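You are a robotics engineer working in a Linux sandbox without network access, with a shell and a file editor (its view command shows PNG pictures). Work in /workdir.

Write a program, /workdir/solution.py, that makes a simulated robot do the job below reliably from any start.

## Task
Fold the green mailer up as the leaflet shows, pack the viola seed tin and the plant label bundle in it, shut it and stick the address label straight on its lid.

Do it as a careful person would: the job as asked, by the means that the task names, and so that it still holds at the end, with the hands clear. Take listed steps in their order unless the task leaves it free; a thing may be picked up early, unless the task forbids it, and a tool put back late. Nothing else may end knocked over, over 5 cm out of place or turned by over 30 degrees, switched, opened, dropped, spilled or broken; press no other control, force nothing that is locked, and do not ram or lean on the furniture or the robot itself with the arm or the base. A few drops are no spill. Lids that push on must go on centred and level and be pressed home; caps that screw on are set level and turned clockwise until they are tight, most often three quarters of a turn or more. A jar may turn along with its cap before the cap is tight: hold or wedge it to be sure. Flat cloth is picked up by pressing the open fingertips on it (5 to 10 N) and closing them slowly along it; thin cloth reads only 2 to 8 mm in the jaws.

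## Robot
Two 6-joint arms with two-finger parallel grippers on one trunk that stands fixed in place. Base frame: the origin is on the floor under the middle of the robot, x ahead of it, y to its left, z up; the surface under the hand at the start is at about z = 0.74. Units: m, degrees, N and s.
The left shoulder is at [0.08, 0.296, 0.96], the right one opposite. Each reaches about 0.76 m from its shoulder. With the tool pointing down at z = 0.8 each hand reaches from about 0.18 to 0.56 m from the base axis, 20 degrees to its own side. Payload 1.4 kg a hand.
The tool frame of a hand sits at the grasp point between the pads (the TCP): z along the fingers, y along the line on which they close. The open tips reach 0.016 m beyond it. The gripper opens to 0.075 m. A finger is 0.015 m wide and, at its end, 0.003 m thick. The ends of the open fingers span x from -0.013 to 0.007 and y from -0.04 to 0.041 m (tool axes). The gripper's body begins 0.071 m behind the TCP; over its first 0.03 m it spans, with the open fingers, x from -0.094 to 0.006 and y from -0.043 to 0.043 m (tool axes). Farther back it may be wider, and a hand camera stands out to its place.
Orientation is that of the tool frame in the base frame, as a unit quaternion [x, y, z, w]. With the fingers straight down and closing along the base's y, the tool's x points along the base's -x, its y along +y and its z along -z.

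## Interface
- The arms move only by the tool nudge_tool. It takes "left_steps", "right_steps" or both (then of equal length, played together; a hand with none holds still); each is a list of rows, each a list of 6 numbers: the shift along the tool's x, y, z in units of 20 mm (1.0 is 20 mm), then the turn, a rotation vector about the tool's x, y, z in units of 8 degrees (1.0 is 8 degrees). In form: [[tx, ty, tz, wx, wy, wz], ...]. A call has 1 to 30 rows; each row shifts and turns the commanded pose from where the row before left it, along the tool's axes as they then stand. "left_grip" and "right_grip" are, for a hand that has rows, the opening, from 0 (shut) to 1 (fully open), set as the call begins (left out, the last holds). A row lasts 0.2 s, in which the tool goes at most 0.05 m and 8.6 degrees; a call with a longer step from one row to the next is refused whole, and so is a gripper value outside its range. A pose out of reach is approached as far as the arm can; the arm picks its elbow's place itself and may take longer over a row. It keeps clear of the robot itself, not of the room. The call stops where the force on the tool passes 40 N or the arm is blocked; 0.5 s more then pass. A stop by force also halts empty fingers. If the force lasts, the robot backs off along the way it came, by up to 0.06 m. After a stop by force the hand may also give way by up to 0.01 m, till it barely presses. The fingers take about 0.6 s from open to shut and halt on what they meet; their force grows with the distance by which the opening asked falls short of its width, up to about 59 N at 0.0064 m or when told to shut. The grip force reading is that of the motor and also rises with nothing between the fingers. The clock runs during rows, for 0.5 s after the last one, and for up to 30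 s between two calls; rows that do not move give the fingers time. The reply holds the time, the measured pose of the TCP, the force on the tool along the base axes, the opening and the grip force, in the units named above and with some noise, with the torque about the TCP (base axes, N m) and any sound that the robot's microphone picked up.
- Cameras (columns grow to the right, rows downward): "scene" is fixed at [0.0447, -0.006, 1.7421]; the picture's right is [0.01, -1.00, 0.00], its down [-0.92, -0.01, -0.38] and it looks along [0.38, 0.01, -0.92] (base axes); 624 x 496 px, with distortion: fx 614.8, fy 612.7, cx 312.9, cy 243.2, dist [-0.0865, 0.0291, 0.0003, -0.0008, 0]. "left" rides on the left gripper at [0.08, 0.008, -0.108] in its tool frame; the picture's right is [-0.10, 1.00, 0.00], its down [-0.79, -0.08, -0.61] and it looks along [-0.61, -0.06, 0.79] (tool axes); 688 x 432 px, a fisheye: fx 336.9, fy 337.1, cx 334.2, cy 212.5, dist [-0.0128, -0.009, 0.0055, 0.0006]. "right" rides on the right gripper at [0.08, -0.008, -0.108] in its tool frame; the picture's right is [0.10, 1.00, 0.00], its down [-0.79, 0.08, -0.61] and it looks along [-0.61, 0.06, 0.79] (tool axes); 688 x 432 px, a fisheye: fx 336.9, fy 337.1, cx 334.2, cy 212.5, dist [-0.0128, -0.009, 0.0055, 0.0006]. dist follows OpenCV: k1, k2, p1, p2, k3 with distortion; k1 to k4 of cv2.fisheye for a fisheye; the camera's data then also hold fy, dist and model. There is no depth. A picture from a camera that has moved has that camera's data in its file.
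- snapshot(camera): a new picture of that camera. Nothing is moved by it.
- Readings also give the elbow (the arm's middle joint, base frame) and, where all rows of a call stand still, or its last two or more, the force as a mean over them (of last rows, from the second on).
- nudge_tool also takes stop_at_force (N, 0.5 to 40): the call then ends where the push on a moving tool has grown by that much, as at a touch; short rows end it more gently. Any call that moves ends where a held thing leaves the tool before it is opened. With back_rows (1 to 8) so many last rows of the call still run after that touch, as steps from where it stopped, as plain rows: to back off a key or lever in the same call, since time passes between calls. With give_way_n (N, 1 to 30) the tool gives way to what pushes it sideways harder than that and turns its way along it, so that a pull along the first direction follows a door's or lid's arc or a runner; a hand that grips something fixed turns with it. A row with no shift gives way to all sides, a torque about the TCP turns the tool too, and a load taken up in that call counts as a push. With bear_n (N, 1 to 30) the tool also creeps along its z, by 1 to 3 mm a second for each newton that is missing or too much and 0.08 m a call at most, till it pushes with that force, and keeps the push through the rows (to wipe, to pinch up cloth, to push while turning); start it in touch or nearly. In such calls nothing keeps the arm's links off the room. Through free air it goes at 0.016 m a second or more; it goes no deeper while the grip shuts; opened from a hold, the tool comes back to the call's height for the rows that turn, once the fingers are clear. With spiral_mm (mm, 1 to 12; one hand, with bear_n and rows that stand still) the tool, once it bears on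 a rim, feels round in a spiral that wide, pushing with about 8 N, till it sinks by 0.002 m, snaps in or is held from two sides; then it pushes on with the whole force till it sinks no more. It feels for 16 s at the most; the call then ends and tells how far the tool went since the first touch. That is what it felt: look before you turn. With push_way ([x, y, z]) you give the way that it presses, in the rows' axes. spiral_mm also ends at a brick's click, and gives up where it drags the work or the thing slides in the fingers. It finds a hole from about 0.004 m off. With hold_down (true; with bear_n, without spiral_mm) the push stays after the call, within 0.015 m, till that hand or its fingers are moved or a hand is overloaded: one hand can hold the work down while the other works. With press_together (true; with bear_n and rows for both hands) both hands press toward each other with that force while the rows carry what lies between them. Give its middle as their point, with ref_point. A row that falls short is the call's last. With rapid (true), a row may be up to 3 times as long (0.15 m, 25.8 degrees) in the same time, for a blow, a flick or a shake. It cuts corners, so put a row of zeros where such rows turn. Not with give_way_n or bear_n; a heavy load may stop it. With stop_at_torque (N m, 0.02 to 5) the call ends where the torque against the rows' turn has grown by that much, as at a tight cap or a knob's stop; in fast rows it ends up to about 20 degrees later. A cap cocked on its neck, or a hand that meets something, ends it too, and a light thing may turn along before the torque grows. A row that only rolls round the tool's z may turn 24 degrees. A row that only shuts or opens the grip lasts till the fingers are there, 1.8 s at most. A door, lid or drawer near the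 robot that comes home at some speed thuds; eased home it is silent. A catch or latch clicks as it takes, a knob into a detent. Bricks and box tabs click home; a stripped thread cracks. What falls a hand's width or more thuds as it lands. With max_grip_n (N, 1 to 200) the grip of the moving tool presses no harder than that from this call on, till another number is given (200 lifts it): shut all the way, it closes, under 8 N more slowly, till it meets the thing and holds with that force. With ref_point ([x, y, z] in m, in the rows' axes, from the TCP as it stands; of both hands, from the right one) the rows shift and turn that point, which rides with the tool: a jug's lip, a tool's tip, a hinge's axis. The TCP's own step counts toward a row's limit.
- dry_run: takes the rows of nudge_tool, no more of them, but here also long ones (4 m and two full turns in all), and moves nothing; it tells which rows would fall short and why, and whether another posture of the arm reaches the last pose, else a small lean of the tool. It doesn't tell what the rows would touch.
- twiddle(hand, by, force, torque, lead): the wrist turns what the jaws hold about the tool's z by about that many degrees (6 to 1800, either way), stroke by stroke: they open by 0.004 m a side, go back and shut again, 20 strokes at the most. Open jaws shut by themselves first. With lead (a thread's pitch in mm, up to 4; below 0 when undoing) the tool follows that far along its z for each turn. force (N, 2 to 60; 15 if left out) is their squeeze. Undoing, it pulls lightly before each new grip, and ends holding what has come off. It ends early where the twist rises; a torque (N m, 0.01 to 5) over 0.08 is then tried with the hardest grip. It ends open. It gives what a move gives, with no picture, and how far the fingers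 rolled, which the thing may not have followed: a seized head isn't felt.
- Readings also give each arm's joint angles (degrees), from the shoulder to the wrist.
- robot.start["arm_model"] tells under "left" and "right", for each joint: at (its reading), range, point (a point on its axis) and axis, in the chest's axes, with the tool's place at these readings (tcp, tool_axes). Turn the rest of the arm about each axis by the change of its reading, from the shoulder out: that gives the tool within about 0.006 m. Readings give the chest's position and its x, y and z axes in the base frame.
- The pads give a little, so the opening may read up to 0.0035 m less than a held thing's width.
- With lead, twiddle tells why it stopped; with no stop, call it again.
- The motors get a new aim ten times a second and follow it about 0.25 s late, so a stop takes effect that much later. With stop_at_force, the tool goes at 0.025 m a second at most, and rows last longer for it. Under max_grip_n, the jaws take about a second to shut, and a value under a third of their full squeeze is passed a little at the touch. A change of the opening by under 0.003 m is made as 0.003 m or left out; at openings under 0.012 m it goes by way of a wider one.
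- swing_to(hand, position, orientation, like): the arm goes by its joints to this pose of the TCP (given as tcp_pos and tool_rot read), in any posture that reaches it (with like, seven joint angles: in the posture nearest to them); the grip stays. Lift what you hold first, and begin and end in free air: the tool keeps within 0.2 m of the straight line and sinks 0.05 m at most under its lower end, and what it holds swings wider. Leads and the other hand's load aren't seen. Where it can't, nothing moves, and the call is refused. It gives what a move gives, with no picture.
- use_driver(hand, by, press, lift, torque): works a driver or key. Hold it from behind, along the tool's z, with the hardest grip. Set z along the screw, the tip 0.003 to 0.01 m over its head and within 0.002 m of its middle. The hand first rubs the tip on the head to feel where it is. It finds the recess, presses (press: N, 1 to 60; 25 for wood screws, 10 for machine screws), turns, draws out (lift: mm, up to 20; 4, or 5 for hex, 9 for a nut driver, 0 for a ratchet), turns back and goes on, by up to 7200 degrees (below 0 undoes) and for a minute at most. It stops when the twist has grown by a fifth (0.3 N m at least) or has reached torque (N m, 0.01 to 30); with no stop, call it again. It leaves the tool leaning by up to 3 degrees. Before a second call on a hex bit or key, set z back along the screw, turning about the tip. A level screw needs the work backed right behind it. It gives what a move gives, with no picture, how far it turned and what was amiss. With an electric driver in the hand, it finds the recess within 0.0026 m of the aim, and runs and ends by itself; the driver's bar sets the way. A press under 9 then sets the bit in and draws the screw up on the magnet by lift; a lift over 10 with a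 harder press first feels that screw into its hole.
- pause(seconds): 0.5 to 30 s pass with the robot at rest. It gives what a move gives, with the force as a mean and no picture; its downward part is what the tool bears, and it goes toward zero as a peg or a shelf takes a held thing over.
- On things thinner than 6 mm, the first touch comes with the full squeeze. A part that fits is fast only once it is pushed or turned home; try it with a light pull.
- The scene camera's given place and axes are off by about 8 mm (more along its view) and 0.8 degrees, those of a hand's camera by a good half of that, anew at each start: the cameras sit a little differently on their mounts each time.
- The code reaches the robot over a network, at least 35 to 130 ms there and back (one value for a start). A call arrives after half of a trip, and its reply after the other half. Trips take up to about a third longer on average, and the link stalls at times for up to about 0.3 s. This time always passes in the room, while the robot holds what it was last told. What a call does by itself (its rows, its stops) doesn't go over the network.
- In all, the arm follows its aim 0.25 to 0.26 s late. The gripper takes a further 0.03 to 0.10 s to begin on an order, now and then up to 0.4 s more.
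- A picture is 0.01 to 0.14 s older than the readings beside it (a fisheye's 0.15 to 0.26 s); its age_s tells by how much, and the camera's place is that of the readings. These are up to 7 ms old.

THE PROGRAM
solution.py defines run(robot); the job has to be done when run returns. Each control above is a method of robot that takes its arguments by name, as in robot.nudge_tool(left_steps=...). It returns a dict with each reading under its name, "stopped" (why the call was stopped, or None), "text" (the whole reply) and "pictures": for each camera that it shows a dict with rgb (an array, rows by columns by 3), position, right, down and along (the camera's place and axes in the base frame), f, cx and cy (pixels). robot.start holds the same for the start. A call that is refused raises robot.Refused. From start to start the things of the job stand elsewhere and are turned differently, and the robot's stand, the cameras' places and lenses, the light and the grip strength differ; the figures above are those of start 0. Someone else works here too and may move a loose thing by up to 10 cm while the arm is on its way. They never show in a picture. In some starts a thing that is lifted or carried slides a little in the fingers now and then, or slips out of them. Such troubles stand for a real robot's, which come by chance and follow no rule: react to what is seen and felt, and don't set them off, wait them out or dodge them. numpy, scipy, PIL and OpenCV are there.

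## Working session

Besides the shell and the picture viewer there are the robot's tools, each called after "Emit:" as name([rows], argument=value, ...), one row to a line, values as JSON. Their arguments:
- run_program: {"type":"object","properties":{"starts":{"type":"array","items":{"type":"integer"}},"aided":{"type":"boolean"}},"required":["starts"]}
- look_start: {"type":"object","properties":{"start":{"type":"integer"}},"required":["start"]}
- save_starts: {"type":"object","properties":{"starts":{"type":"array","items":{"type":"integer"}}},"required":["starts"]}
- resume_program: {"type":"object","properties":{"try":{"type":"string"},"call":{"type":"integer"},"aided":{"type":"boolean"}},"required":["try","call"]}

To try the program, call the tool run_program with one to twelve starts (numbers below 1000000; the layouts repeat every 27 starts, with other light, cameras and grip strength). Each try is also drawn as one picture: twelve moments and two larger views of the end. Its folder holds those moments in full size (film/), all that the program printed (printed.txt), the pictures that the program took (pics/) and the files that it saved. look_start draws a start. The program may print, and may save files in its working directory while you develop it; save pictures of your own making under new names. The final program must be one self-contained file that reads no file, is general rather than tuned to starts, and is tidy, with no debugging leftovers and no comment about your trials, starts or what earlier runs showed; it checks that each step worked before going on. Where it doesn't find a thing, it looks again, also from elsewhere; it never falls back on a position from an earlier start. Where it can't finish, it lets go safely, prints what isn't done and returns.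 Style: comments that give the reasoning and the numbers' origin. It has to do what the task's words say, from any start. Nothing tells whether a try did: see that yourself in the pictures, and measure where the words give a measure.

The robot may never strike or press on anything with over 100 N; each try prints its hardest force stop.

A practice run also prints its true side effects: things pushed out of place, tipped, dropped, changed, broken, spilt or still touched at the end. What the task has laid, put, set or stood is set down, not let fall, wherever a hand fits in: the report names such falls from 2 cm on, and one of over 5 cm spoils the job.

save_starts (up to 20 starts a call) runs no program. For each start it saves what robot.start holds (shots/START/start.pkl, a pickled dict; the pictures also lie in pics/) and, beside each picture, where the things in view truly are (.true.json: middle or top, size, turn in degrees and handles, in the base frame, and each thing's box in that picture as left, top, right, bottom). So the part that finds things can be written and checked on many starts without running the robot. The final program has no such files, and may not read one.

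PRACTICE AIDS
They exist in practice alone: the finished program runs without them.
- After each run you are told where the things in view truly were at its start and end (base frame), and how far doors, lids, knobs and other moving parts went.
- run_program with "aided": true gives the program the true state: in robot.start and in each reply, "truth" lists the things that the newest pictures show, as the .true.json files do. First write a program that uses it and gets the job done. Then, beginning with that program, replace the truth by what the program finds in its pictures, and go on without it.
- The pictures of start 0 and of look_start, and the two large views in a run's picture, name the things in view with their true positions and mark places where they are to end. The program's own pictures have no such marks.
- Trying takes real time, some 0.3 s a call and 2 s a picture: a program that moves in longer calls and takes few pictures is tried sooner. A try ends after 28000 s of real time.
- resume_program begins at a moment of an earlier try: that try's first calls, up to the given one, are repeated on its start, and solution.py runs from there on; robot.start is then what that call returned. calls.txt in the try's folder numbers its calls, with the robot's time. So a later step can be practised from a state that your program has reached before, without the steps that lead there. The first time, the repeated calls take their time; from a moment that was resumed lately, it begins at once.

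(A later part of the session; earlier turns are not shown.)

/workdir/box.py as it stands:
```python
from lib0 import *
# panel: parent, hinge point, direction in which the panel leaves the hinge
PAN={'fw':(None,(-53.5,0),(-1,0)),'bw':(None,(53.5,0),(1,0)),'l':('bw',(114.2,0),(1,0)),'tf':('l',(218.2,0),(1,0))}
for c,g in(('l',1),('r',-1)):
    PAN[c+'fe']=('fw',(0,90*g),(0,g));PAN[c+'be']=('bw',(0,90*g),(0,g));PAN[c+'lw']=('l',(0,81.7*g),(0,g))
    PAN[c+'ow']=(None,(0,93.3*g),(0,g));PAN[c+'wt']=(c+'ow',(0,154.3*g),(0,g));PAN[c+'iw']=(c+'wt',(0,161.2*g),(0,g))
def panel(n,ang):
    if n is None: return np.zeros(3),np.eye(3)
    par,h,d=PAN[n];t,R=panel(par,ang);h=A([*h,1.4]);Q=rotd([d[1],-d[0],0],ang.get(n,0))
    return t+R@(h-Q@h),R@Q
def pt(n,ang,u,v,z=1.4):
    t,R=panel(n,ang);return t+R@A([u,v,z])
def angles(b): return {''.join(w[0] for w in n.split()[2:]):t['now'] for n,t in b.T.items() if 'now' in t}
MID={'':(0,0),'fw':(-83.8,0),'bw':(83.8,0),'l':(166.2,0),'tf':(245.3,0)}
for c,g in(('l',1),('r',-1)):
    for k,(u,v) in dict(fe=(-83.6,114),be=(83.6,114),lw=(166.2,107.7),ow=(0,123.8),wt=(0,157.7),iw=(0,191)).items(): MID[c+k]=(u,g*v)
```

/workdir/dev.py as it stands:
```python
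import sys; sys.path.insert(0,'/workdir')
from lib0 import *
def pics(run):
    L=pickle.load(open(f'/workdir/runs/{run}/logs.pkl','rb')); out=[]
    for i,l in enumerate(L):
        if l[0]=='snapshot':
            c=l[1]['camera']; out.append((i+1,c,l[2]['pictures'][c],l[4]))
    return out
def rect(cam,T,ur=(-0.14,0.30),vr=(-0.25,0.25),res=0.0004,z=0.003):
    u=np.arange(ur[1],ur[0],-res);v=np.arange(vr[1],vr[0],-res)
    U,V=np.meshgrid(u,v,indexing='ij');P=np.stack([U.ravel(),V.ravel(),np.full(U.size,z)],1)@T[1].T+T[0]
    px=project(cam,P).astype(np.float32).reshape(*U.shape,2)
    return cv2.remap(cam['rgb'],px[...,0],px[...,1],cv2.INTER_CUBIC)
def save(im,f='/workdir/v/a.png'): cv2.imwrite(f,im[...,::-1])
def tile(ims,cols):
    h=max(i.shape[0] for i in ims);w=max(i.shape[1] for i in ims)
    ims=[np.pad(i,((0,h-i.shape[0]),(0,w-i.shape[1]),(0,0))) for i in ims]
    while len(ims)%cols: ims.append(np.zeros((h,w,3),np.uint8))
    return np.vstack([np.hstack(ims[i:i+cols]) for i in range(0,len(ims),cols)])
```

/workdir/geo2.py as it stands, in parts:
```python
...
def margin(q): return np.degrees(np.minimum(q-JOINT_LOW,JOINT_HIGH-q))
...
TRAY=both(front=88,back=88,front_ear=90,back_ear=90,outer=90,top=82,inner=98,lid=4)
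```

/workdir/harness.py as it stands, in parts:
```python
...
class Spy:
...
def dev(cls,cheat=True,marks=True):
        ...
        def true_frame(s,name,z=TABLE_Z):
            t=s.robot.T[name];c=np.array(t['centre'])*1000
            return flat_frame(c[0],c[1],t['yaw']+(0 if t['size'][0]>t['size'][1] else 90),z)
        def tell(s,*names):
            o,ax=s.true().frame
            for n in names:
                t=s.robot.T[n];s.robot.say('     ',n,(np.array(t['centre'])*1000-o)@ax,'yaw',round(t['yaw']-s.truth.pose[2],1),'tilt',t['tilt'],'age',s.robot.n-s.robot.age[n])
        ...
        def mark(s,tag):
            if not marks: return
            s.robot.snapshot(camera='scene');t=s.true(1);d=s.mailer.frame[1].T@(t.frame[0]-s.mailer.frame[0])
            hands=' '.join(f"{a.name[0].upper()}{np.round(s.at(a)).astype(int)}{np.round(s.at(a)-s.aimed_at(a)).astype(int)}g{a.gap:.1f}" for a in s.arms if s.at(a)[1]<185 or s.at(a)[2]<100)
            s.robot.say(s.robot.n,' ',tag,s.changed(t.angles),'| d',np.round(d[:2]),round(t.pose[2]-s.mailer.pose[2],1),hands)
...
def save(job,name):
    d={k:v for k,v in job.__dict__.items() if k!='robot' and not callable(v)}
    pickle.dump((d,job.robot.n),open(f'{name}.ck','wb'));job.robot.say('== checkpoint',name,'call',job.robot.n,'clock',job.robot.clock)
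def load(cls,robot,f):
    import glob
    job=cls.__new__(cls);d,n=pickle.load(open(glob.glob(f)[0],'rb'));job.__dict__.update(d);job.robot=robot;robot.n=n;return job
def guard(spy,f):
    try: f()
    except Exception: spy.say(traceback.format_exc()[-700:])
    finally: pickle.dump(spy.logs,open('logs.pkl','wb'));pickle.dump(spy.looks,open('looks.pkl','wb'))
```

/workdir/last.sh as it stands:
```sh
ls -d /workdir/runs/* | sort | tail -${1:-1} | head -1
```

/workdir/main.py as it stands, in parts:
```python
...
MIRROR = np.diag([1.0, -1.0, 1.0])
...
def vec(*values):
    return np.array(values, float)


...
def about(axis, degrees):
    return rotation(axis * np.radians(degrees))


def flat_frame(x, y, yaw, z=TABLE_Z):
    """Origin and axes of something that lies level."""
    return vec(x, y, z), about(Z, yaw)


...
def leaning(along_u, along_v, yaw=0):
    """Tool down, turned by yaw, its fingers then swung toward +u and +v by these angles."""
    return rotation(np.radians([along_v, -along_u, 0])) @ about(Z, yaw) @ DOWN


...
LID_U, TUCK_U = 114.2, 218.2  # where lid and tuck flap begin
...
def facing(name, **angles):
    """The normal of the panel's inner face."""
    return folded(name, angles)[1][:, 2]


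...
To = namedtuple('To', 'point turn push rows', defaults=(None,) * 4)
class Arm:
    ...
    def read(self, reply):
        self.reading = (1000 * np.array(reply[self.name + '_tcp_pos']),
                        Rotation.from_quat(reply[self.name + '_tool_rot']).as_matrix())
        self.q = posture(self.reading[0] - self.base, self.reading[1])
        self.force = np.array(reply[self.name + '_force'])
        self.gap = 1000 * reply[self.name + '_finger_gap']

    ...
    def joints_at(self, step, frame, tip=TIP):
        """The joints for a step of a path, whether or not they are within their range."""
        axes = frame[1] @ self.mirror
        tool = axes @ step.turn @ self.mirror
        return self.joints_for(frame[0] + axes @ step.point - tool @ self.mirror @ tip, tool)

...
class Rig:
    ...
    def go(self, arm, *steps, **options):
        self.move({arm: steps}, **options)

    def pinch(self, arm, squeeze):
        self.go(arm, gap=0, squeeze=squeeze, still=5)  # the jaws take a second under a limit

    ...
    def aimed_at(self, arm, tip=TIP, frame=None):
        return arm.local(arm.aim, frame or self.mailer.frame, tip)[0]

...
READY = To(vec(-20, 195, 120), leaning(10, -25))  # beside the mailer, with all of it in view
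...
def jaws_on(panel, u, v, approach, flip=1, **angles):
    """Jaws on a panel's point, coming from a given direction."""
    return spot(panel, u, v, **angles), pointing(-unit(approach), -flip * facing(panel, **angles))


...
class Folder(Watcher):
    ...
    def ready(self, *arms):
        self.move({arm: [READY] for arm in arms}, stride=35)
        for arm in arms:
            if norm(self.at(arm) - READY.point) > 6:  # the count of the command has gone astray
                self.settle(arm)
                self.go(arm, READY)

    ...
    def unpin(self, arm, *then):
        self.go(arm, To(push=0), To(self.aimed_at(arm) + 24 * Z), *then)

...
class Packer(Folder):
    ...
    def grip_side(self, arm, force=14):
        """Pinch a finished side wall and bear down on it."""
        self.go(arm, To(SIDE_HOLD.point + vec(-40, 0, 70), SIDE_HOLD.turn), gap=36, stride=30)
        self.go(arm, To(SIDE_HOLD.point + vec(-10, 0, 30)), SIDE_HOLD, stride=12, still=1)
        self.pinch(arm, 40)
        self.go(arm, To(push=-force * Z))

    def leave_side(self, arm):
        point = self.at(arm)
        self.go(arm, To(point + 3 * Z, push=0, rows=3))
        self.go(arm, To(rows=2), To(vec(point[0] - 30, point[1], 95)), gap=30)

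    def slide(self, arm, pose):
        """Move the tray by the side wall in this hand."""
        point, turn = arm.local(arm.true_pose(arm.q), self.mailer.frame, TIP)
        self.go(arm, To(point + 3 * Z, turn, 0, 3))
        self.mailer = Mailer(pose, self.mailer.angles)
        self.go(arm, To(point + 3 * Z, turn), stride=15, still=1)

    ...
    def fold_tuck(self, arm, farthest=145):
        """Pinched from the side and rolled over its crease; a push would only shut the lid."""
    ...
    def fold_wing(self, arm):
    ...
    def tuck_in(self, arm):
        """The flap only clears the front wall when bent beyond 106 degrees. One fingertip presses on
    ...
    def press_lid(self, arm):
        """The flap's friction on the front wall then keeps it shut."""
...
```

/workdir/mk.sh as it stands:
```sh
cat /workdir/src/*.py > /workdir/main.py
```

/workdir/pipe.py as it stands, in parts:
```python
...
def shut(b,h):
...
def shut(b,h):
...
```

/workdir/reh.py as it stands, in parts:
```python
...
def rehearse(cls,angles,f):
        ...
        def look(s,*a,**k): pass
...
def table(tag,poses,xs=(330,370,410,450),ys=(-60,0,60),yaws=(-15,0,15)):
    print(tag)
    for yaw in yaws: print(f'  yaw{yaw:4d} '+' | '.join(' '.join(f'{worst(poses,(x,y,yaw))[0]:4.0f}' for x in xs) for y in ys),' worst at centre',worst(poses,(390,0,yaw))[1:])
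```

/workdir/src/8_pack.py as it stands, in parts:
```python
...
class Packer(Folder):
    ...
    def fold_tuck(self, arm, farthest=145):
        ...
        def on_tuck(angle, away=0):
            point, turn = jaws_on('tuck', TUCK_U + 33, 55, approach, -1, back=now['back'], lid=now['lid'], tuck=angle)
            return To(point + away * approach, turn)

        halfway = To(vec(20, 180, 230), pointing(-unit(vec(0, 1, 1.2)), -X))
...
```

Emit:
resume_program(try="087_start18", call=337, aided=true)

```text
start 18: the program ran to its end; ended at 653 s after 48 calls; force stops 0; side effects: sp box right side is still touched; sp box right inner is still touched; picture: runs/089_start18/film.png
truly, at the start (base frame, m): green mailer middle [0.361, 0.026, 0.741], turned -80.0 degrees; viola seed tin middle [0.336, 0.333, 0.748], turned -84.0 degrees; green mailer inside top [0.365, 0.027, 0.743], turned -80.0 degrees; plant label bundle middle [0.573, 0.271, 0.748], turned 88.0 degrees; address label middle [0.583, -0.3, 0.815], turned -84.0 degrees; green mailer left inner wall middle [0.327, 0.214, 0.741], turned to 0.0 degrees (shut 90.0, open 0.0); green mailer left wall top middle [0.333, 0.182, 0.741], turned to 0.0 degrees (shut 90.0, open 0.0); green mailer left outer wall middle [0.339, 0.148, 0.741], turned to -0.0 degrees (shut 90.0, open 0.0); green mailer left front ear middle [0.259, 0.123, 0.741], turned to -0.0 degrees (shut 90.0, open 0.0); green mailer left back ear middle [0.422, 0.152, 0.741], turned to 0.0 degrees (shut 90.0, open 0.0); green mailer right front ear middle [0.3, -0.1, 0.741], turned to -0.0 degrees (shut 90.0, open 0.0); green mailer front wall middle [0.278, 0.011, 0.741], turned to 0.0 degrees (shut 90.0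, open 0.0); green mailer right outer wall middle [0.383, -0.096, 0.741], turned to -0.0 degrees (shut 90.0, open 0.0); green mailer right wall top middle [0.389, -0.129, 0.741], turned to 0.0 degrees (shut 90.0, open 0.0); green mailer right inner wall middle [0.395, -0.162, 0.741], turned to 0.0 degrees (shut 90.0, open 0.0); green mailer left lid wing middle [0.506, 0.158, 0.741], turned to 0.0 degrees (shut 90.0, open 0.0)
truly, at the end (base frame, m): green mailer middle [0.364, 0.032, 0.742], turned -90.0 degrees; viola seed tin middle [0.389, 0.022, 0.752], turned -89.0 degrees; green mailer inside top [0.368, 0.032, 0.744], turned -90.0 degrees; plant label bundle middle [0.341, 0.035, 0.752], turned -89.0 degrees; address label middle [0.583, -0.3, 0.815], turned -84.0 degrees; green mailer right front ear middle [0.335, -0.058, 0.772], turned to 89.7 degrees (shut 90.0, open 0.0); green mailer right inner wall middle [0.365, -0.054, 0.774], turned to 96.4 degrees (shut 90.0, open 0.0); green mailer right outer wall middle [0.365, -0.061, 0.773], turned to 90.2 degrees (shut 90.0, open 0.0); green mailer right wall top middle [0.366, -0.057, 0.804], turned to 84.1 degrees (shut 90.0, open 0.0); green mailer front wall middle [0.311, 0.032, 0.773], turned to 89.3 degrees (shut 90.0, open 0.0); green mailer right lid wing middle [0.418, -0.072, 0.855], turned to -0.5 degrees (shut 90.0, open 0.0); green mailer back wall middle [0.418, 0.033, 0.772], turned to 89.4 degrees (shut 90.0, open 0.0); green mailer left wall top middle [0.364, 0.123, 0.804], turned to 81.3 degrees (shut 90.0, open 0.0); green mailer lid middle [0.417, 0.033, 0.854], turned to 3.8 degrees (shut 90.0, open 0.0); green mailer left lid wing middle [0.418, 0.137, 0.855], turned to -4.4 degrees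 (shut 90.0, open 0.0); green mailer left outer wall middle [0.364, 0.126, 0.773], turned to 89.6 degrees (shut 90.0, open 0.0)
truly, parts that move: green mailer left inner wall turns from 90 (shut) to 0 (open) degrees: 0 at the start, 0 to 98 on the way, 98 at the end; green mailer left wall top turns from 90 (shut) to 0 (open) degrees: 0 at the start, 0 to 81.3 on the way, 81.3 at the end; green mailer left outer wall turns from 90 (shut) to 0 (open) degrees: -0 at the start, -0 to 89.6 on the way, 89.6 at the end; green mailer left front ear turns from 90 (shut) to 0 (open) degrees: -0 at the start, -0 to -0 on the way, -0 at the end; green mailer left back ear turns from 90 (shut) to 0 (open) degrees: 0 at the start, 0 to 89.5 on the way, 89.5 at the end; green mailer right front ear turns from 90 (shut) to 0 (open) degrees: -0 at the start, -0 to 89.7 on the way, 89.7 at the end; green mailer front wall turns from 90 (shut) to 0 (open) degrees: 0 at the start, 0 to 89.3 on the way, 89.3 at the end; green mailer right outer wall turns from 90 (shut) to 0 (open) degrees: -0 at the start, -0 to 90.2 on the way, 90.2 at the end
```

```bash
cd /workdir && cat $(sh last.sh)/log.txt
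```

```text
340 LOOK [389.2   9.4  23.6] 
342   over  | d [0. 0.] -0.0 L[ 79 319  95][-2  2 -2]g75.1
345   gripped  | d [-0.  0.] 0.3 L[ 81 319   7][1 1 0]g54.4
347   above  | d [-0.  0.] 0.1 L[ -5 -10  87][-2  0 -2]g54.4
349   seated  | d [0. 0.] -0.0 L[13 -9 17][-2  1  2]g54.4
351   open  | d [1. 0.] -0.5 L[13 -9 15][-2  1  0]g60.5
353   pushed  | d [0. 0.] -0.4 L[ 16 -10  21][0 0 2]g42.5
360 LOOK [389.7   9.8  23.1] 
      viola seed tin [22.8 -8.5 11. ] yaw -90.1 tilt 0 age 0
362   over  | d [-0. -0.] 0.1 L[272 168 100][0 0 3]g42.5
365   gripped  | d [-0. -0.] 0.1 L[272 169   3][ 1  0 -4]g21.4
368   above  | d [-0. -0.] 0.0 L[-20  -5  85][1 0 0]g21.4
370   seated  | d [-0.  0.] 0.1 L[-24  -5   9][ 1  0 -1]g21.4
372   open  | d [ 2. -1.] -0.6 L[-26  -5   9][-1  0 -1]g27.2
378 LOOK [391.7   9.8  22.4] 
      plant label bundle [-23.2   3.3  11. ] yaw -89.4 tilt 0 age 0
      viola seed tin [24.8 -8.9 11. ] yaw -90.4 tilt 0 age 0
== checkpoint packed call 378 clock 640.5
  ! 385 right hand out of reach, approached as far as the arm can: row 2 (row 2: the arm would meet the robot's body; short by 0.014 m and
Traceback (most recent call last):
  File "/workdir/harness.py", line 89, in guard
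    try: f()
         ~^^
  File "solution.py", line 14, in f
    j.grip_side(R,0);j.slide(R,(370,30,0));j.go(R,To(push=-14*Z));j.look();save(j,'held')
                                           ~~~~^^^^^^^^^^^^^^^^^^
  File "/workdir/main.py", line 682, in go
    self.move({arm: steps}, **options)
    ~~~~~~~~~^^^^^^^^^^^^^^^^^^^^^^^^^
  File "/workdir/main.py", line 658, in move
    raise Trouble('a move fell short')
main.Trouble: a move fell short
```

```bash
cd /workdir && cat > g20.py <<'E'
from reh import *
def per(P,pose): fr=flat_frame(*pose);return ' '.join(f'{margin(a.joints_at(st,fr,tip)).min():.0f}' for a,st,tip,g in P)
P=rehearse(Packer,TRAY,lambda j,L,R:j.fold_tuck(L));table('tuck',P[1:-3],xs=(380,400,430),ys=(-30,0,30,60),yaws=(-10,0,10));print(per(P,(400,20,0)))
A=dict(TRAY,tuck=80,wing=97,wing_r=97)
P=rehearse(Packer,A,lambda j,L,R:j.tuck_in(L));print(per(P,(400,20,0)));print(per(P,(400,60,0)));print(per(P,(370,30,0)))
P=rehearse(Packer,A,lambda j,L,R:j.fold_wing(R));print(per(P,(400,20,0)))
E
python g20.py
cat > solution.py <<'E'
import sys;sys.path.insert(0,'/workdir')
from harness import *
def run(robot):
    spy=Spy(robot)
    def f():
        j=load(dev(Packer),spy,'/workdir/runs/089*/packed.ck');L,R=j.arms
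        j.grip_side(R,0);j.slide(R,(400,20,0));j.go(R,To(push=-14*Z));j.look();save(j,'held')
        j.fold_tuck(L);save(j,'tucked');j.fold_wing(L);j.leave_side(R);j.ready(R);j.look()
        j.grip_side(L);j.look();j.fold_wing(R);j.slide(L,(375,30,0));j.leave_side(L);j.ready(L);j.look();save(j,'winged')
        j.tuck_in(L);save(j,'in');j.press_lid(L);save(j,'shut')
    guard(spy,f)
E
```

```text
tuck
  yaw -10   11    6   -7 |   -3   -8  -24 |  -14  -20  -37 |  -23  -29  -43  worst at centre (np.int64(0), np.int64(3))
  yaw   0    6    8   10 |   11   11   11 |   11   11   11 |    4    2   -3  worst at centre (np.int64(0), np.int64(4))
  yaw  10  -12  -11  -10 |   -5   -5   -3 |    5    5    6 |   11   11   11  worst at centre (np.int64(2), np.int64(5))
14 11 11 11 11 11 11 11 12 12 12 12 12 12 12 12 12 12 12 12 12 12 12 12 11 21 48
17 6 14 17 18 20 22 26 31 37 51 62 52 52 59 48
17 12 19 21 22 24 26 29 33 40 54 53 44 44 50 44
19 13 20 22 23 25 27 30 34 41 53 55 46 46 53 49
24 18 31 37 37 38 39 40 41 42 44 46 45 43 41 40 39 38 39 39 38 40 43 47 45 38 51
```

Emit:
resume_program(try="089_start18", call=378, aided=true)

```text
start 18: the program ran to its end; ended at 818 s after 87 calls; force stops 0; side effects: none; picture: runs/090_start18/film.png
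truly, at the start (base frame, m): green mailer middle [0.361, 0.026, 0.741], turned -80.0 degrees; viola seed tin middle [0.336, 0.333, 0.748], turned -84.0 degrees; green mailer inside top [0.365, 0.027, 0.743], turned -80.0 degrees; plant label bundle middle [0.573, 0.271, 0.748], turned 88.0 degrees; address label middle [0.583, -0.3, 0.815], turned -84.0 degrees; green mailer left inner wall middle [0.327, 0.214, 0.741], turned to 0.0 degrees (shut 90.0, open 0.0); green mailer left wall top middle [0.333, 0.182, 0.741], turned to 0.0 degrees (shut 90.0, open 0.0); green mailer left outer wall middle [0.339, 0.148, 0.741], turned to -0.0 degrees (shut 90.0, open 0.0); green mailer left front ear middle [0.259, 0.123, 0.741], turned to -0.0 degrees (shut 90.0, open 0.0); green mailer left back ear middle [0.422, 0.152, 0.741], turned to 0.0 degrees (shut 90.0, open 0.0); green mailer right front ear middle [0.3, -0.1, 0.741], turned to -0.0 degrees (shut 90.0, open 0.0); green mailer front wall middle [0.278, 0.011, 0.741], turned to 0.0 degrees (shut 90.0, open 0.0); green mailer right outer wall middle [0.383, -0.096, 0.741], turned to -0.0 degrees (shut 90.0, open 0.0); green mailer right wall top middle [0.389, -0.129, 0.741], turned to 0.0 degrees (shut 90.0, open 0.0); green mailer right inner wall middle [0.395, -0.162, 0.741], turned to 0.0 degrees (shut 90.0, open 0.0); green mailer left lid wing middle [0.506, 0.158, 0.741], turned to 0.0 degrees (shut 90.0, open 0.0)
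truly, at the end (base frame, m): address label middle [0.583, -0.3, 0.815], turned -84.0 degrees; green mailer right wall top middle [0.371, -0.06, 0.802], turned to 92.3 degrees (shut 90.0, open 0.0); green mailer left wall top middle [0.366, 0.12, 0.803], turned to 81.3 degrees (shut 90.0, open 0.0); green mailer right outer wall middle [0.371, -0.063, 0.772], turned to 89.6 degrees (shut 90.0, open 0.0); green mailer left outer wall middle [0.366, 0.124, 0.772], turned to 89.6 degrees (shut 90.0, open 0.0); green mailer right inner wall middle [0.371, -0.056, 0.772], turned to 87.0 degrees (shut 90.0, open 0.0); green mailer left inner wall middle [0.366, 0.117, 0.774], turned to 98.0 degrees (shut 90.0, open 0.0); green mailer left lid wing middle [0.368, 0.113, 0.778], turned to 89.0 degrees (shut 90.0, open 0.0); green mailer right lid wing middle [0.372, -0.048, 0.778], turned to 100.4 degrees (shut 90.0, open 0.0); green mailer lid middle [0.369, 0.03, 0.8], turned to 91.4 degrees (shut 90.0, open 0.0); green mailer front wall middle [0.315, 0.029, 0.772], turned to 89.3 degrees (shut 90.0, open 0.0); green mailer tuck flap middle [0.318, 0.029, 0.771], turned to 88.1 degrees (shut 90.0, open 0.0); green mailer back wall middle [0.422, 0.032, 0.772], turned to 91.1 degrees (shut 90.0, open 0.0); label feeder middle [0.623, -0.296, 0.777], turned -84.0 degrees; pink blotter middle [0.323, 0.535, 0.751], turned -91.0 degrees; cover card middle [0.408, 0.535, 0.751], turned -89.0 degrees
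truly, parts that move: green mailer left inner wall turns from 90 (shut) to 0 (open) degrees: 0 at the start, 0 to 98.9 on the way, 98 at the end; green mailer left wall top turns from 90 (shut) to 0 (open) degrees: 0 at the start, 0 to 81.6 on the way, 81.3 at the end; green mailer left outer wall turns from 90 (shut) to 0 (open) degrees: -0 at the start, -0 to 90 on the way, 89.6 at the end; green mailer left front ear turns from 90 (shut) to 0 (open) degrees: -0 at the start, -0 to 89.6 on the way, 89.5 at the end; green mailer left back ear turns from 90 (shut) to 0 (open) degrees: 0 at the start, 0 to 89.6 on the way, 89.5 at the end; green mailer right front ear turns from 90 (shut) to 0 (open) degrees: -0 at the start, -0 to 89.9 on the way, 89.5 at the end; green mailer front wall turns from 90 (shut) to 0 (open) degrees: 0 at the start, 0 to 89.5 on the way, 89.3 at the end; green mailer right outer wall turns from 90 (shut) to 0 (open) degrees: -0 at the start, -0 to 90.4 on the way, 89.6 at the end
```

```bash
cd /workdir && cat $(sh last.sh)/log.txt
```

```text
388 LOOK [397.   24.6   0.7] 
== checkpoint held call 388 clock 652.7
392   pinched l=8 tf=13 | d [ 2. -0.] -1.2 L[ 30  52 197][-4 -3  1]g3.4 R[-14  93  26][-4  0 -7]g8.8
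394   100 tf=82 | d [ 5. -1.] -3.3 L[  5  53 166][-10  -2   8]g6.1 R[-14  93  27][-3  0 -6]g9.2
396   top l=-0 tf=110 rwt=95 riw=86 | d [-8. -1.] -3.0 L[  2  54 167][-28  -1  29]g8.5 R[-19  94  26][-8  2 -7]g9.2
403 LOOK [398.5  23.1   0.3] l=5 llw=4
== checkpoint tucked call 403 clock 697.4
406   wing l=-1 tf=66 llw=163 | d [ 2. -0.] -0.7 L[ 42  46 120][9 0 7]g0.0 R[-14  94  20][ -3   2 -13]g8.8
411 LOOK [399.7  22.7  -0.6] l=3 llw=98
417 LOOK [398.8  24.2  -2.2] 
424 LOOK [399.2  24.2  -2.5] llw=88
427   wing l=-2 rlw=168 | d [-0. -0.] -0.3 L[-14  87  29][ 1 -3 -1]g8.8 R[ 47  49 121][12  2  7]g0.0
432 LOOK [401.1  23.8  -2.1] l=2 rlw=101
440 LOOK [371.2  28.6  -0.5] 
== checkpoint winged call 440 clock 774.7
443   press l=18 tf=116 | d [1. 0.] 0.0 L[ 25   5 149][-13   1  -9]g39.8
445   43 l=26 tf=113 rwt=92 | d [1. 0.] 0.2 L[ -4   5 129][6 0 3]g40.1
  ! 446 stopped in row 3 (left hand): the held thing left the tool; the commanded pose is now the measured one
448   fork l=46 tf=116 | d [2. 0.] 0.0 L[-18   5 114][-5  1 -1]g26.9
450   60 l=60 | d [2. 0.] -0.1 L[-28   6  98][-5  1 -2]g26.5
452   in l=78 tf=107 | d [5. 0.] 0.0 L[-33   6  72][-4  1 -6]g26.5
457 LOOK [368.9  30.2   1.5] l=74 tf=101
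== checkpoint in call 457 clock 797.0
460   pressed l=92 tf=88 | d [-0.  0.] 0.0 L[-31  11  59][-1  1 -4]g0.0
465 LOOK [368.7  30.3   1.6] 
== checkpoint shut call 465 clock 817.6
```

```bash
cd /workdir
cat > src/9_label.py <<'E'
# ---------------------------------------------------------------------------- the label

LABEL_LENGTH, LABEL_WIDTH, LABEL_Z = 85, 60, 815.0
LABEL_PLACE = vec(-1, 19, 61)  # on the shut lid as the leaflet shows it, in the right hand's mirrored frame


def on_label(lean):
    """The right hand's jaws, one above the other, for a label that lies along u."""
    return leaning(lean, 0, -90)


class Labeller(Packer):

    def peel(self, frame):
        """Pinch the end that hangs over the feeder and lift the label off from that end."""
        arm, end = self.right, -LABEL_LENGTH / 2
        self.go(arm, To(vec(end - 60, 0, 60), on_label(42)), frame=frame, gap=34, stride=35)
        self.go(arm, To(vec(end - 30, 0, 4)), To(vec(end + 15, 0, 2)), frame=frame, stride=10, still=1)
        self.mark('at')
        self.pinch(arm, 20)
        self.mark('pinched')
        self.go(arm, To(vec(end + 12, 0, 15)), To(vec(end + 7, 0, 40)), To(vec(end - 8, 0, 80)), To(vec(end - 28, 0, 100)),
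                frame=frame, stride=10, carrying=True, still=1)

    def lay(self, free=70):
        """The far end touches first; the rest is lowered about it, so that it cannot land askew."""
        arm = self.right

        def held(slope, lean, off=-1):
            reach = free * vec(np.cos(np.radians(slope)), 0, -np.sin(np.radians(slope)))
            return To(LABEL_PLACE + LABEL_LENGTH / 2 * X - reach + off * Z, on_label(lean))

        self.go(arm, To(vec(0, 150, 175), on_label(50)), held(37, 58, 45), held(37, 58, 12), carrying=True, stride=25, still=1)
        self.mark('over')
        self.go(arm, held(37, 58), stride=4, still=1)
        self.mark('touch')
        self.go(arm, held(28, 60), held(18, 62), held(10, 62), held(4, 62), stride=4, still=1)
        self.mark('down')

    def let_go_of_label(self):
        """The glue holds on to the lower finger, so the left hand pins the label meanwhile."""
        spot_ = MIRROR @ LABEL_PLACE + vec(12, 4, 0)
        self.go(self.left, To(vec(20, 120, 160), leaning(-5, -30, -90)), To(spot_ + 40 * Z), To(spot_ + 8 * Z), gap=0)
        self.go(self.left, To(spot_, rows=3), To(push=-8 * Z, rows=3))
        self.mark('pinned')
        start = self.aimed_at(self.right) + 6 * on_label(62)[:, 1] * np.sign(on_label(62)[2, 1])
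        self.go(self.right, To(start, rows=2), gap=12, still=2)
        self.go(self.right, To(start - 35 * X), stride=4)
        self.mark('out')
        self.go(self.right, To(start + vec(-40, 20, 40)), READY)
        self.unpin(self.left, READY)

    def rub_label(self):
        arm = self.right
        for u, v in ((15, 18), (15, -18), (33, 0), (-10, 0), (-33, 0), (-33, -20), (-33, 20)):
            point = LABEL_PLACE + vec(u, v, 0)
            self.go(arm, To(point + 18 * Z, leaning(12, -10)), To(point, rows=4), To(push=-5 * Z, rows=2), To(rows=1),
                    To(point + 18 * Z, push=0, rows=2), gap=0)
        self.ready(arm)


E
python - <<'E'
s=open('/workdir/src/8_pack.py').read()
s=s.replace('''            point, turn = jaws_on('tuck', TUCK_U + 33, 55, approach, -1, back=now['back'], lid=now['lid'], tuck=angle)
            return To(point + away * approach, turn)
''','''            angles = dict(back=now['back'], lid=now['lid'], tuck=angle)
            point, turn = jaws_on('tuck', TUCK_U + 33, 55, approach, -1, **angles)
            # Beyond a right angle, a push on the flap no longer bends the lid.
            return To(point + away * approach, turn, np.interp(angle, (85, 115), (0, 7)) * facing('tuck', **angles))
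''')
open('/workdir/src/8_pack.py','w').write(s)
E
sh mk.sh
cat > solution.py <<'E'
import sys;sys.path.insert(0,'/workdir')
from harness import *
def run(robot):
    spy=Spy(robot)
    def f():
        j=load(dev(Labeller),spy,'/workdir/runs/090*/shut.ck');L,R=j.arms
        j.look();m=j.mark
        def mk(t): m(t);spy.snapshot(camera='right');j.tell('address label')
        j.mark=mk
        j.peel(j.true_frame('address label',LABEL_Z)[0:1]+(about(Z,6),));mk('up');save(j,'peeled')
        j.lay();save(j,'laid');j.let_go_of_label();mk('free');j.rub_label();j.look();j.tell('address label')
    guard(spy,f)
E
```

```text
(no output)
```

Emit:
resume_program(try="090_start18", call=465, aided=true)

```text
start 18: the program ran to its end; ended at 887 s after 45 calls; force stops 0; side effects: none; picture: runs/091_start18/film.png
truly, at the start (base frame, m): green mailer middle [0.361, 0.026, 0.741], turned -80.0 degrees; viola seed tin middle [0.336, 0.333, 0.748], turned -84.0 degrees; green mailer inside top [0.365, 0.027, 0.743], turned -80.0 degrees; plant label bundle middle [0.573, 0.271, 0.748], turned 88.0 degrees; address label middle [0.583, -0.3, 0.815], turned -84.0 degrees; green mailer left inner wall middle [0.327, 0.214, 0.741], turned to 0.0 degrees (shut 90.0, open 0.0); green mailer left wall top middle [0.333, 0.182, 0.741], turned to 0.0 degrees (shut 90.0, open 0.0); green mailer left outer wall middle [0.339, 0.148, 0.741], turned to -0.0 degrees (shut 90.0, open 0.0); green mailer left front ear middle [0.259, 0.123, 0.741], turned to -0.0 degrees (shut 90.0, open 0.0); green mailer left back ear middle [0.422, 0.152, 0.741], turned to 0.0 degrees (shut 90.0, open 0.0); green mailer right front ear middle [0.3, -0.1, 0.741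], turned to -0.0 degrees (shut 90.0, open 0.0); green mailer front wall middle [0.278, 0.011, 0.741], turned to 0.0 degrees (shut 90.0, open 0.0); green mailer right outer wall middle [0.383, -0.096, 0.741], turned to -0.0 degrees (shut 90.0, open 0.0); green mailer right wall top middle [0.389, -0.129, 0.741], turned to 0.0 degrees (shut 90.0, open 0.0); green mailer right inner wall middle [0.395, -0.162, 0.741], turned to 0.0 degrees (shut 90.0, open 0.0); green mailer left lid wing middle [0.506, 0.158, 0.741], turned to 0.0 degrees (shut 90.0, open 0.0)
truly, at the end (base frame, m): address label middle [0.368, 0.01, 0.802], turned -88.0 degrees; green mailer right wall top middle [0.37, -0.06, 0.802], turned to 92.2 degrees (shut 90.0, open 0.0); green mailer left wall top middle [0.366, 0.12, 0.803], turned to 81.3 degrees (shut 90.0, open 0.0); green mailer right outer wall middle [0.37, -0.064, 0.772], turned to 89.6 degrees (shut 90.0, open 0.0); green mailer right inner wall middle [0.37, -0.056, 0.772], turned to 87.1 degrees (shut 90.0, open 0.0); green mailer left outer wall middle [0.366, 0.123, 0.772], turned to 89.6 degrees (shut 90.0, open 0.0); green mailer right lid wing middle [0.371, -0.048, 0.778], turned to 100.4 degrees (shut 90.0, open 0.0); green mailer left inner wall middle [0.366, 0.116, 0.774], turned to 98.0 degrees (shut 90.0, open 0.0); green mailer left lid wing middle [0.368, 0.112, 0.778], turned to 89.0 degrees (shut 90.0, open 0.0); green mailer lid middle [0.369, 0.03, 0.8], turned to 91.5 degrees (shut 90.0, open 0.0); green mailer tuck flap middle [0.317, 0.029, 0.771], turned to 88.1 degrees (shut 90.0, open 0.0); green mailer front wall middle [0.314, 0.029, 0.772], turned to 89.3 degrees (shut 90.0, open 0.0); green mailer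 back wall middle [0.421, 0.031, 0.772], turned to 91.1 degrees (shut 90.0, open 0.0); label feeder middle [0.623, -0.296, 0.777], turned -84.0 degrees; pink blotter middle [0.323, 0.535, 0.751], turned -91.0 degrees; cover card middle [0.408, 0.535, 0.751], turned -89.0 degrees
truly, parts that move: green mailer left inner wall turns from 90 (shut) to 0 (open) degrees: 0 at the start, 0 to 98.9 on the way, 98 at the end; green mailer left wall top turns from 90 (shut) to 0 (open) degrees: 0 at the start, 0 to 81.6 on the way, 81.3 at the end; green mailer left outer wall turns from 90 (shut) to 0 (open) degrees: -0 at the start, -0 to 90 on the way, 89.6 at the end; green mailer left front ear turns from 90 (shut) to 0 (open) degrees: -0 at the start, -0 to -0 on the way, -0 at the end; green mailer left back ear turns from 90 (shut) to 0 (open) degrees: 0 at the start, 0 to 0 on the way, 0 at the end; green mailer right front ear turns from 90 (shut) to 0 (open) degrees: -0 at the start, -0 to 89.5 on the way, 89.5 at the end; green mailer front wall turns from 90 (shut) to 0 (open) degrees: 0 at the start, 0 to 89.5 on the way, 89.3 at the end; green mailer right outer wall turns from 90 (shut) to 0 (open) degrees: -0 at the start, -0 to 90.4 on the way, 89.6 at the end
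```

```bash
cd /workdir && cat $(sh last.sh)/log.txt
```

```text
468 LOOK [368.7  30.2   1.6] 
471   at  | d [-0.  0.] 0.0 R[179 338  78][1 0 1]g34.0
      address label [ 205.3 -335.9   75. ] yaw -85.6 tilt 0 age 0
474   pinched  | d [0. 0.] 0.0 R[183 337  85][ 5 -1  8]g0.3
      address label [ 212.1 -335.4   86. ] yaw -85.6 tilt 0 age 0
477   up  | d [0. 0.] 0.0 
      address label [ 153.  -337.7  157. ] yaw -84.6 tilt 53 age 0
== checkpoint peeled call 478 clock 833.0
480   over  | d [-0.  0.] 0.0 R[-14  19 116][1 0 0]g0.3
      address label [  8.8 -20.5 100. ] yaw -88.5 tilt 38 age 0
483   touch  | d [-0. -0.] -0.0 R[-14  20 101][ 0  1 -1]g0.3
      address label [  9.8 -20.5  88. ] yaw -88.5 tilt 35 age 0
486   down  | d [-1. -0.] -0.4 R[-28  20  65][0 1 0]g0.3
      address label [  1.5 -20.2  68. ] yaw -89.2 tilt 4 age 0
== checkpoint laid call 487 clock 842.9
490   pinned  | d [-1. -0.] -0.3 L[ 11 -14  66][0 1 5]g0.0 R[-28  20  65][0 1 0]g0.3
      address label [  1.6 -20.2  68. ] yaw -89.2 tilt 3 age 0
494   out  | d [-1. -0.] -0.3 L[ 11 -14  66][0 1 5]g0.0 R[-61  19  70][0 0 0]g12.2
      address label [ -0.4 -20.1  63. ] yaw -89.3 tilt 3 age 0
498   free  | d [-1. -0.] -0.3 
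      address label [ -0.4 -20.   62. ] yaw -89.2 tilt 3 age 0
510 LOOK [368.1  29.8   1.2] 
      address label [ -0.5 -19.8  62. ] yaw -89.2 tilt 3 age 0
```

```bash
cd /workdir
python - <<'E'
from PIL import Image
im=Image.open('/workdir/runs/091_start18/film.png');print(im.size)
import glob
f=sorted(glob.glob('/workdir/runs/091_start18/pics/*.png'));print([x.split('/')[-1] for x in f])
from dev import *
ims=[cv2.imread(x)[...,::-1] for x in f if any(k in x for k in('472_right','479_right','481_right','487_right','509_left','510_right'))]
save(tile(ims,2))
E
```

```text
(1280, 1000)
['523_right.png', '524_scene.png', '525_left.png', '526_right.png', '529_scene.png', '530_right.png', '532_scene.png', '533_right.png', '535_scene.png', '536_right.png', '538_scene.png', '539_right.png', '541_scene.png', '542_right.png', '544_scene.png', '545_right.png', '548_scene.png', '549_right.png', '552_scene.png', '553_right.png', '556_scene.png', '557_right.png', '566_scene.png', '567_left.png', '568_right.png']Traceback (most recent call last):
  File "<stdin>", line 7, in <module>
  File "/workdir/dev.py", line 16, in tile
    h=max(i.shape[0] for i in ims);w=max(i.shape[1] for i in ims)
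ValueError: max() iterable argument is empty
```

View /workdir/v/a.png

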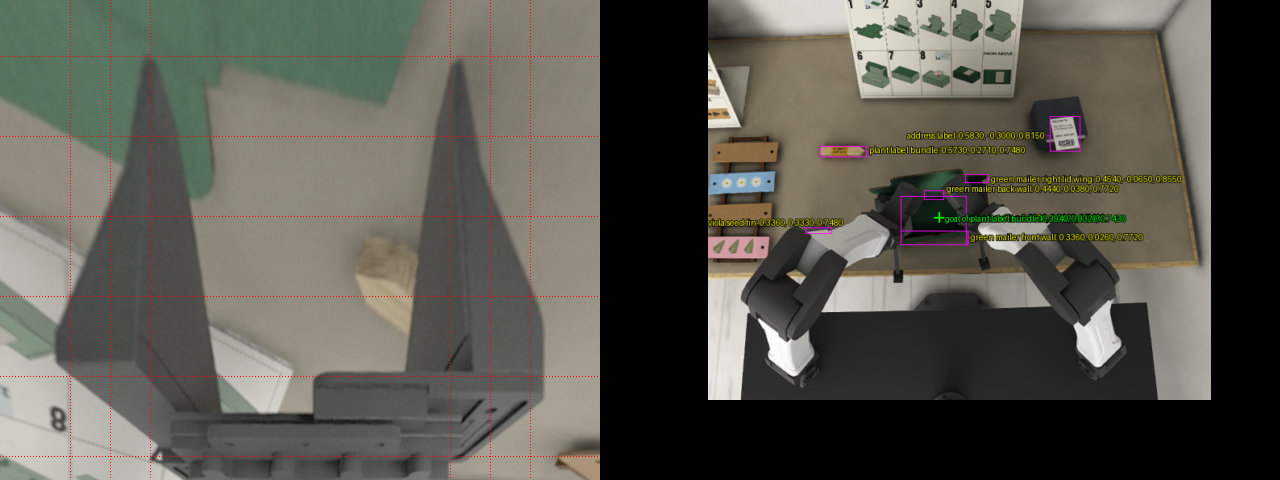

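```bash
cd /workdir && cat > pv.py <<'E'
"pv.py run idx...: tile pictures of a run (indices into its sorted pics, negatives from the end)"
import sys,glob
from dev import *
d=glob.glob(f'/workdir/runs/{sys.argv[1]}*')[0];f=sorted(glob.glob(d+'/pics/*.png'),key=lambda x:int(x.split('/')[-1].split('_')[0]))
ims=[cv2.imread(f[int(i)])[...,::-1] for i in sys.argv[2:]];print([f[int(i)].split('/')[-1] for i in sys.argv[2:]])
save(tile(ims,2))
E
python pv.py 091 5 9 11 15 -2 -1; tail -3 runs/091_start18/calls.txt | cut -c1-100
```

```text
['530_right.png', '536_right.png', '539_right.png', '545_right.png', '567_left.png', '568_right.png']
508 886.8 s snapshot
509 886.9 s snapshot
510 887.0 s snapshot
```

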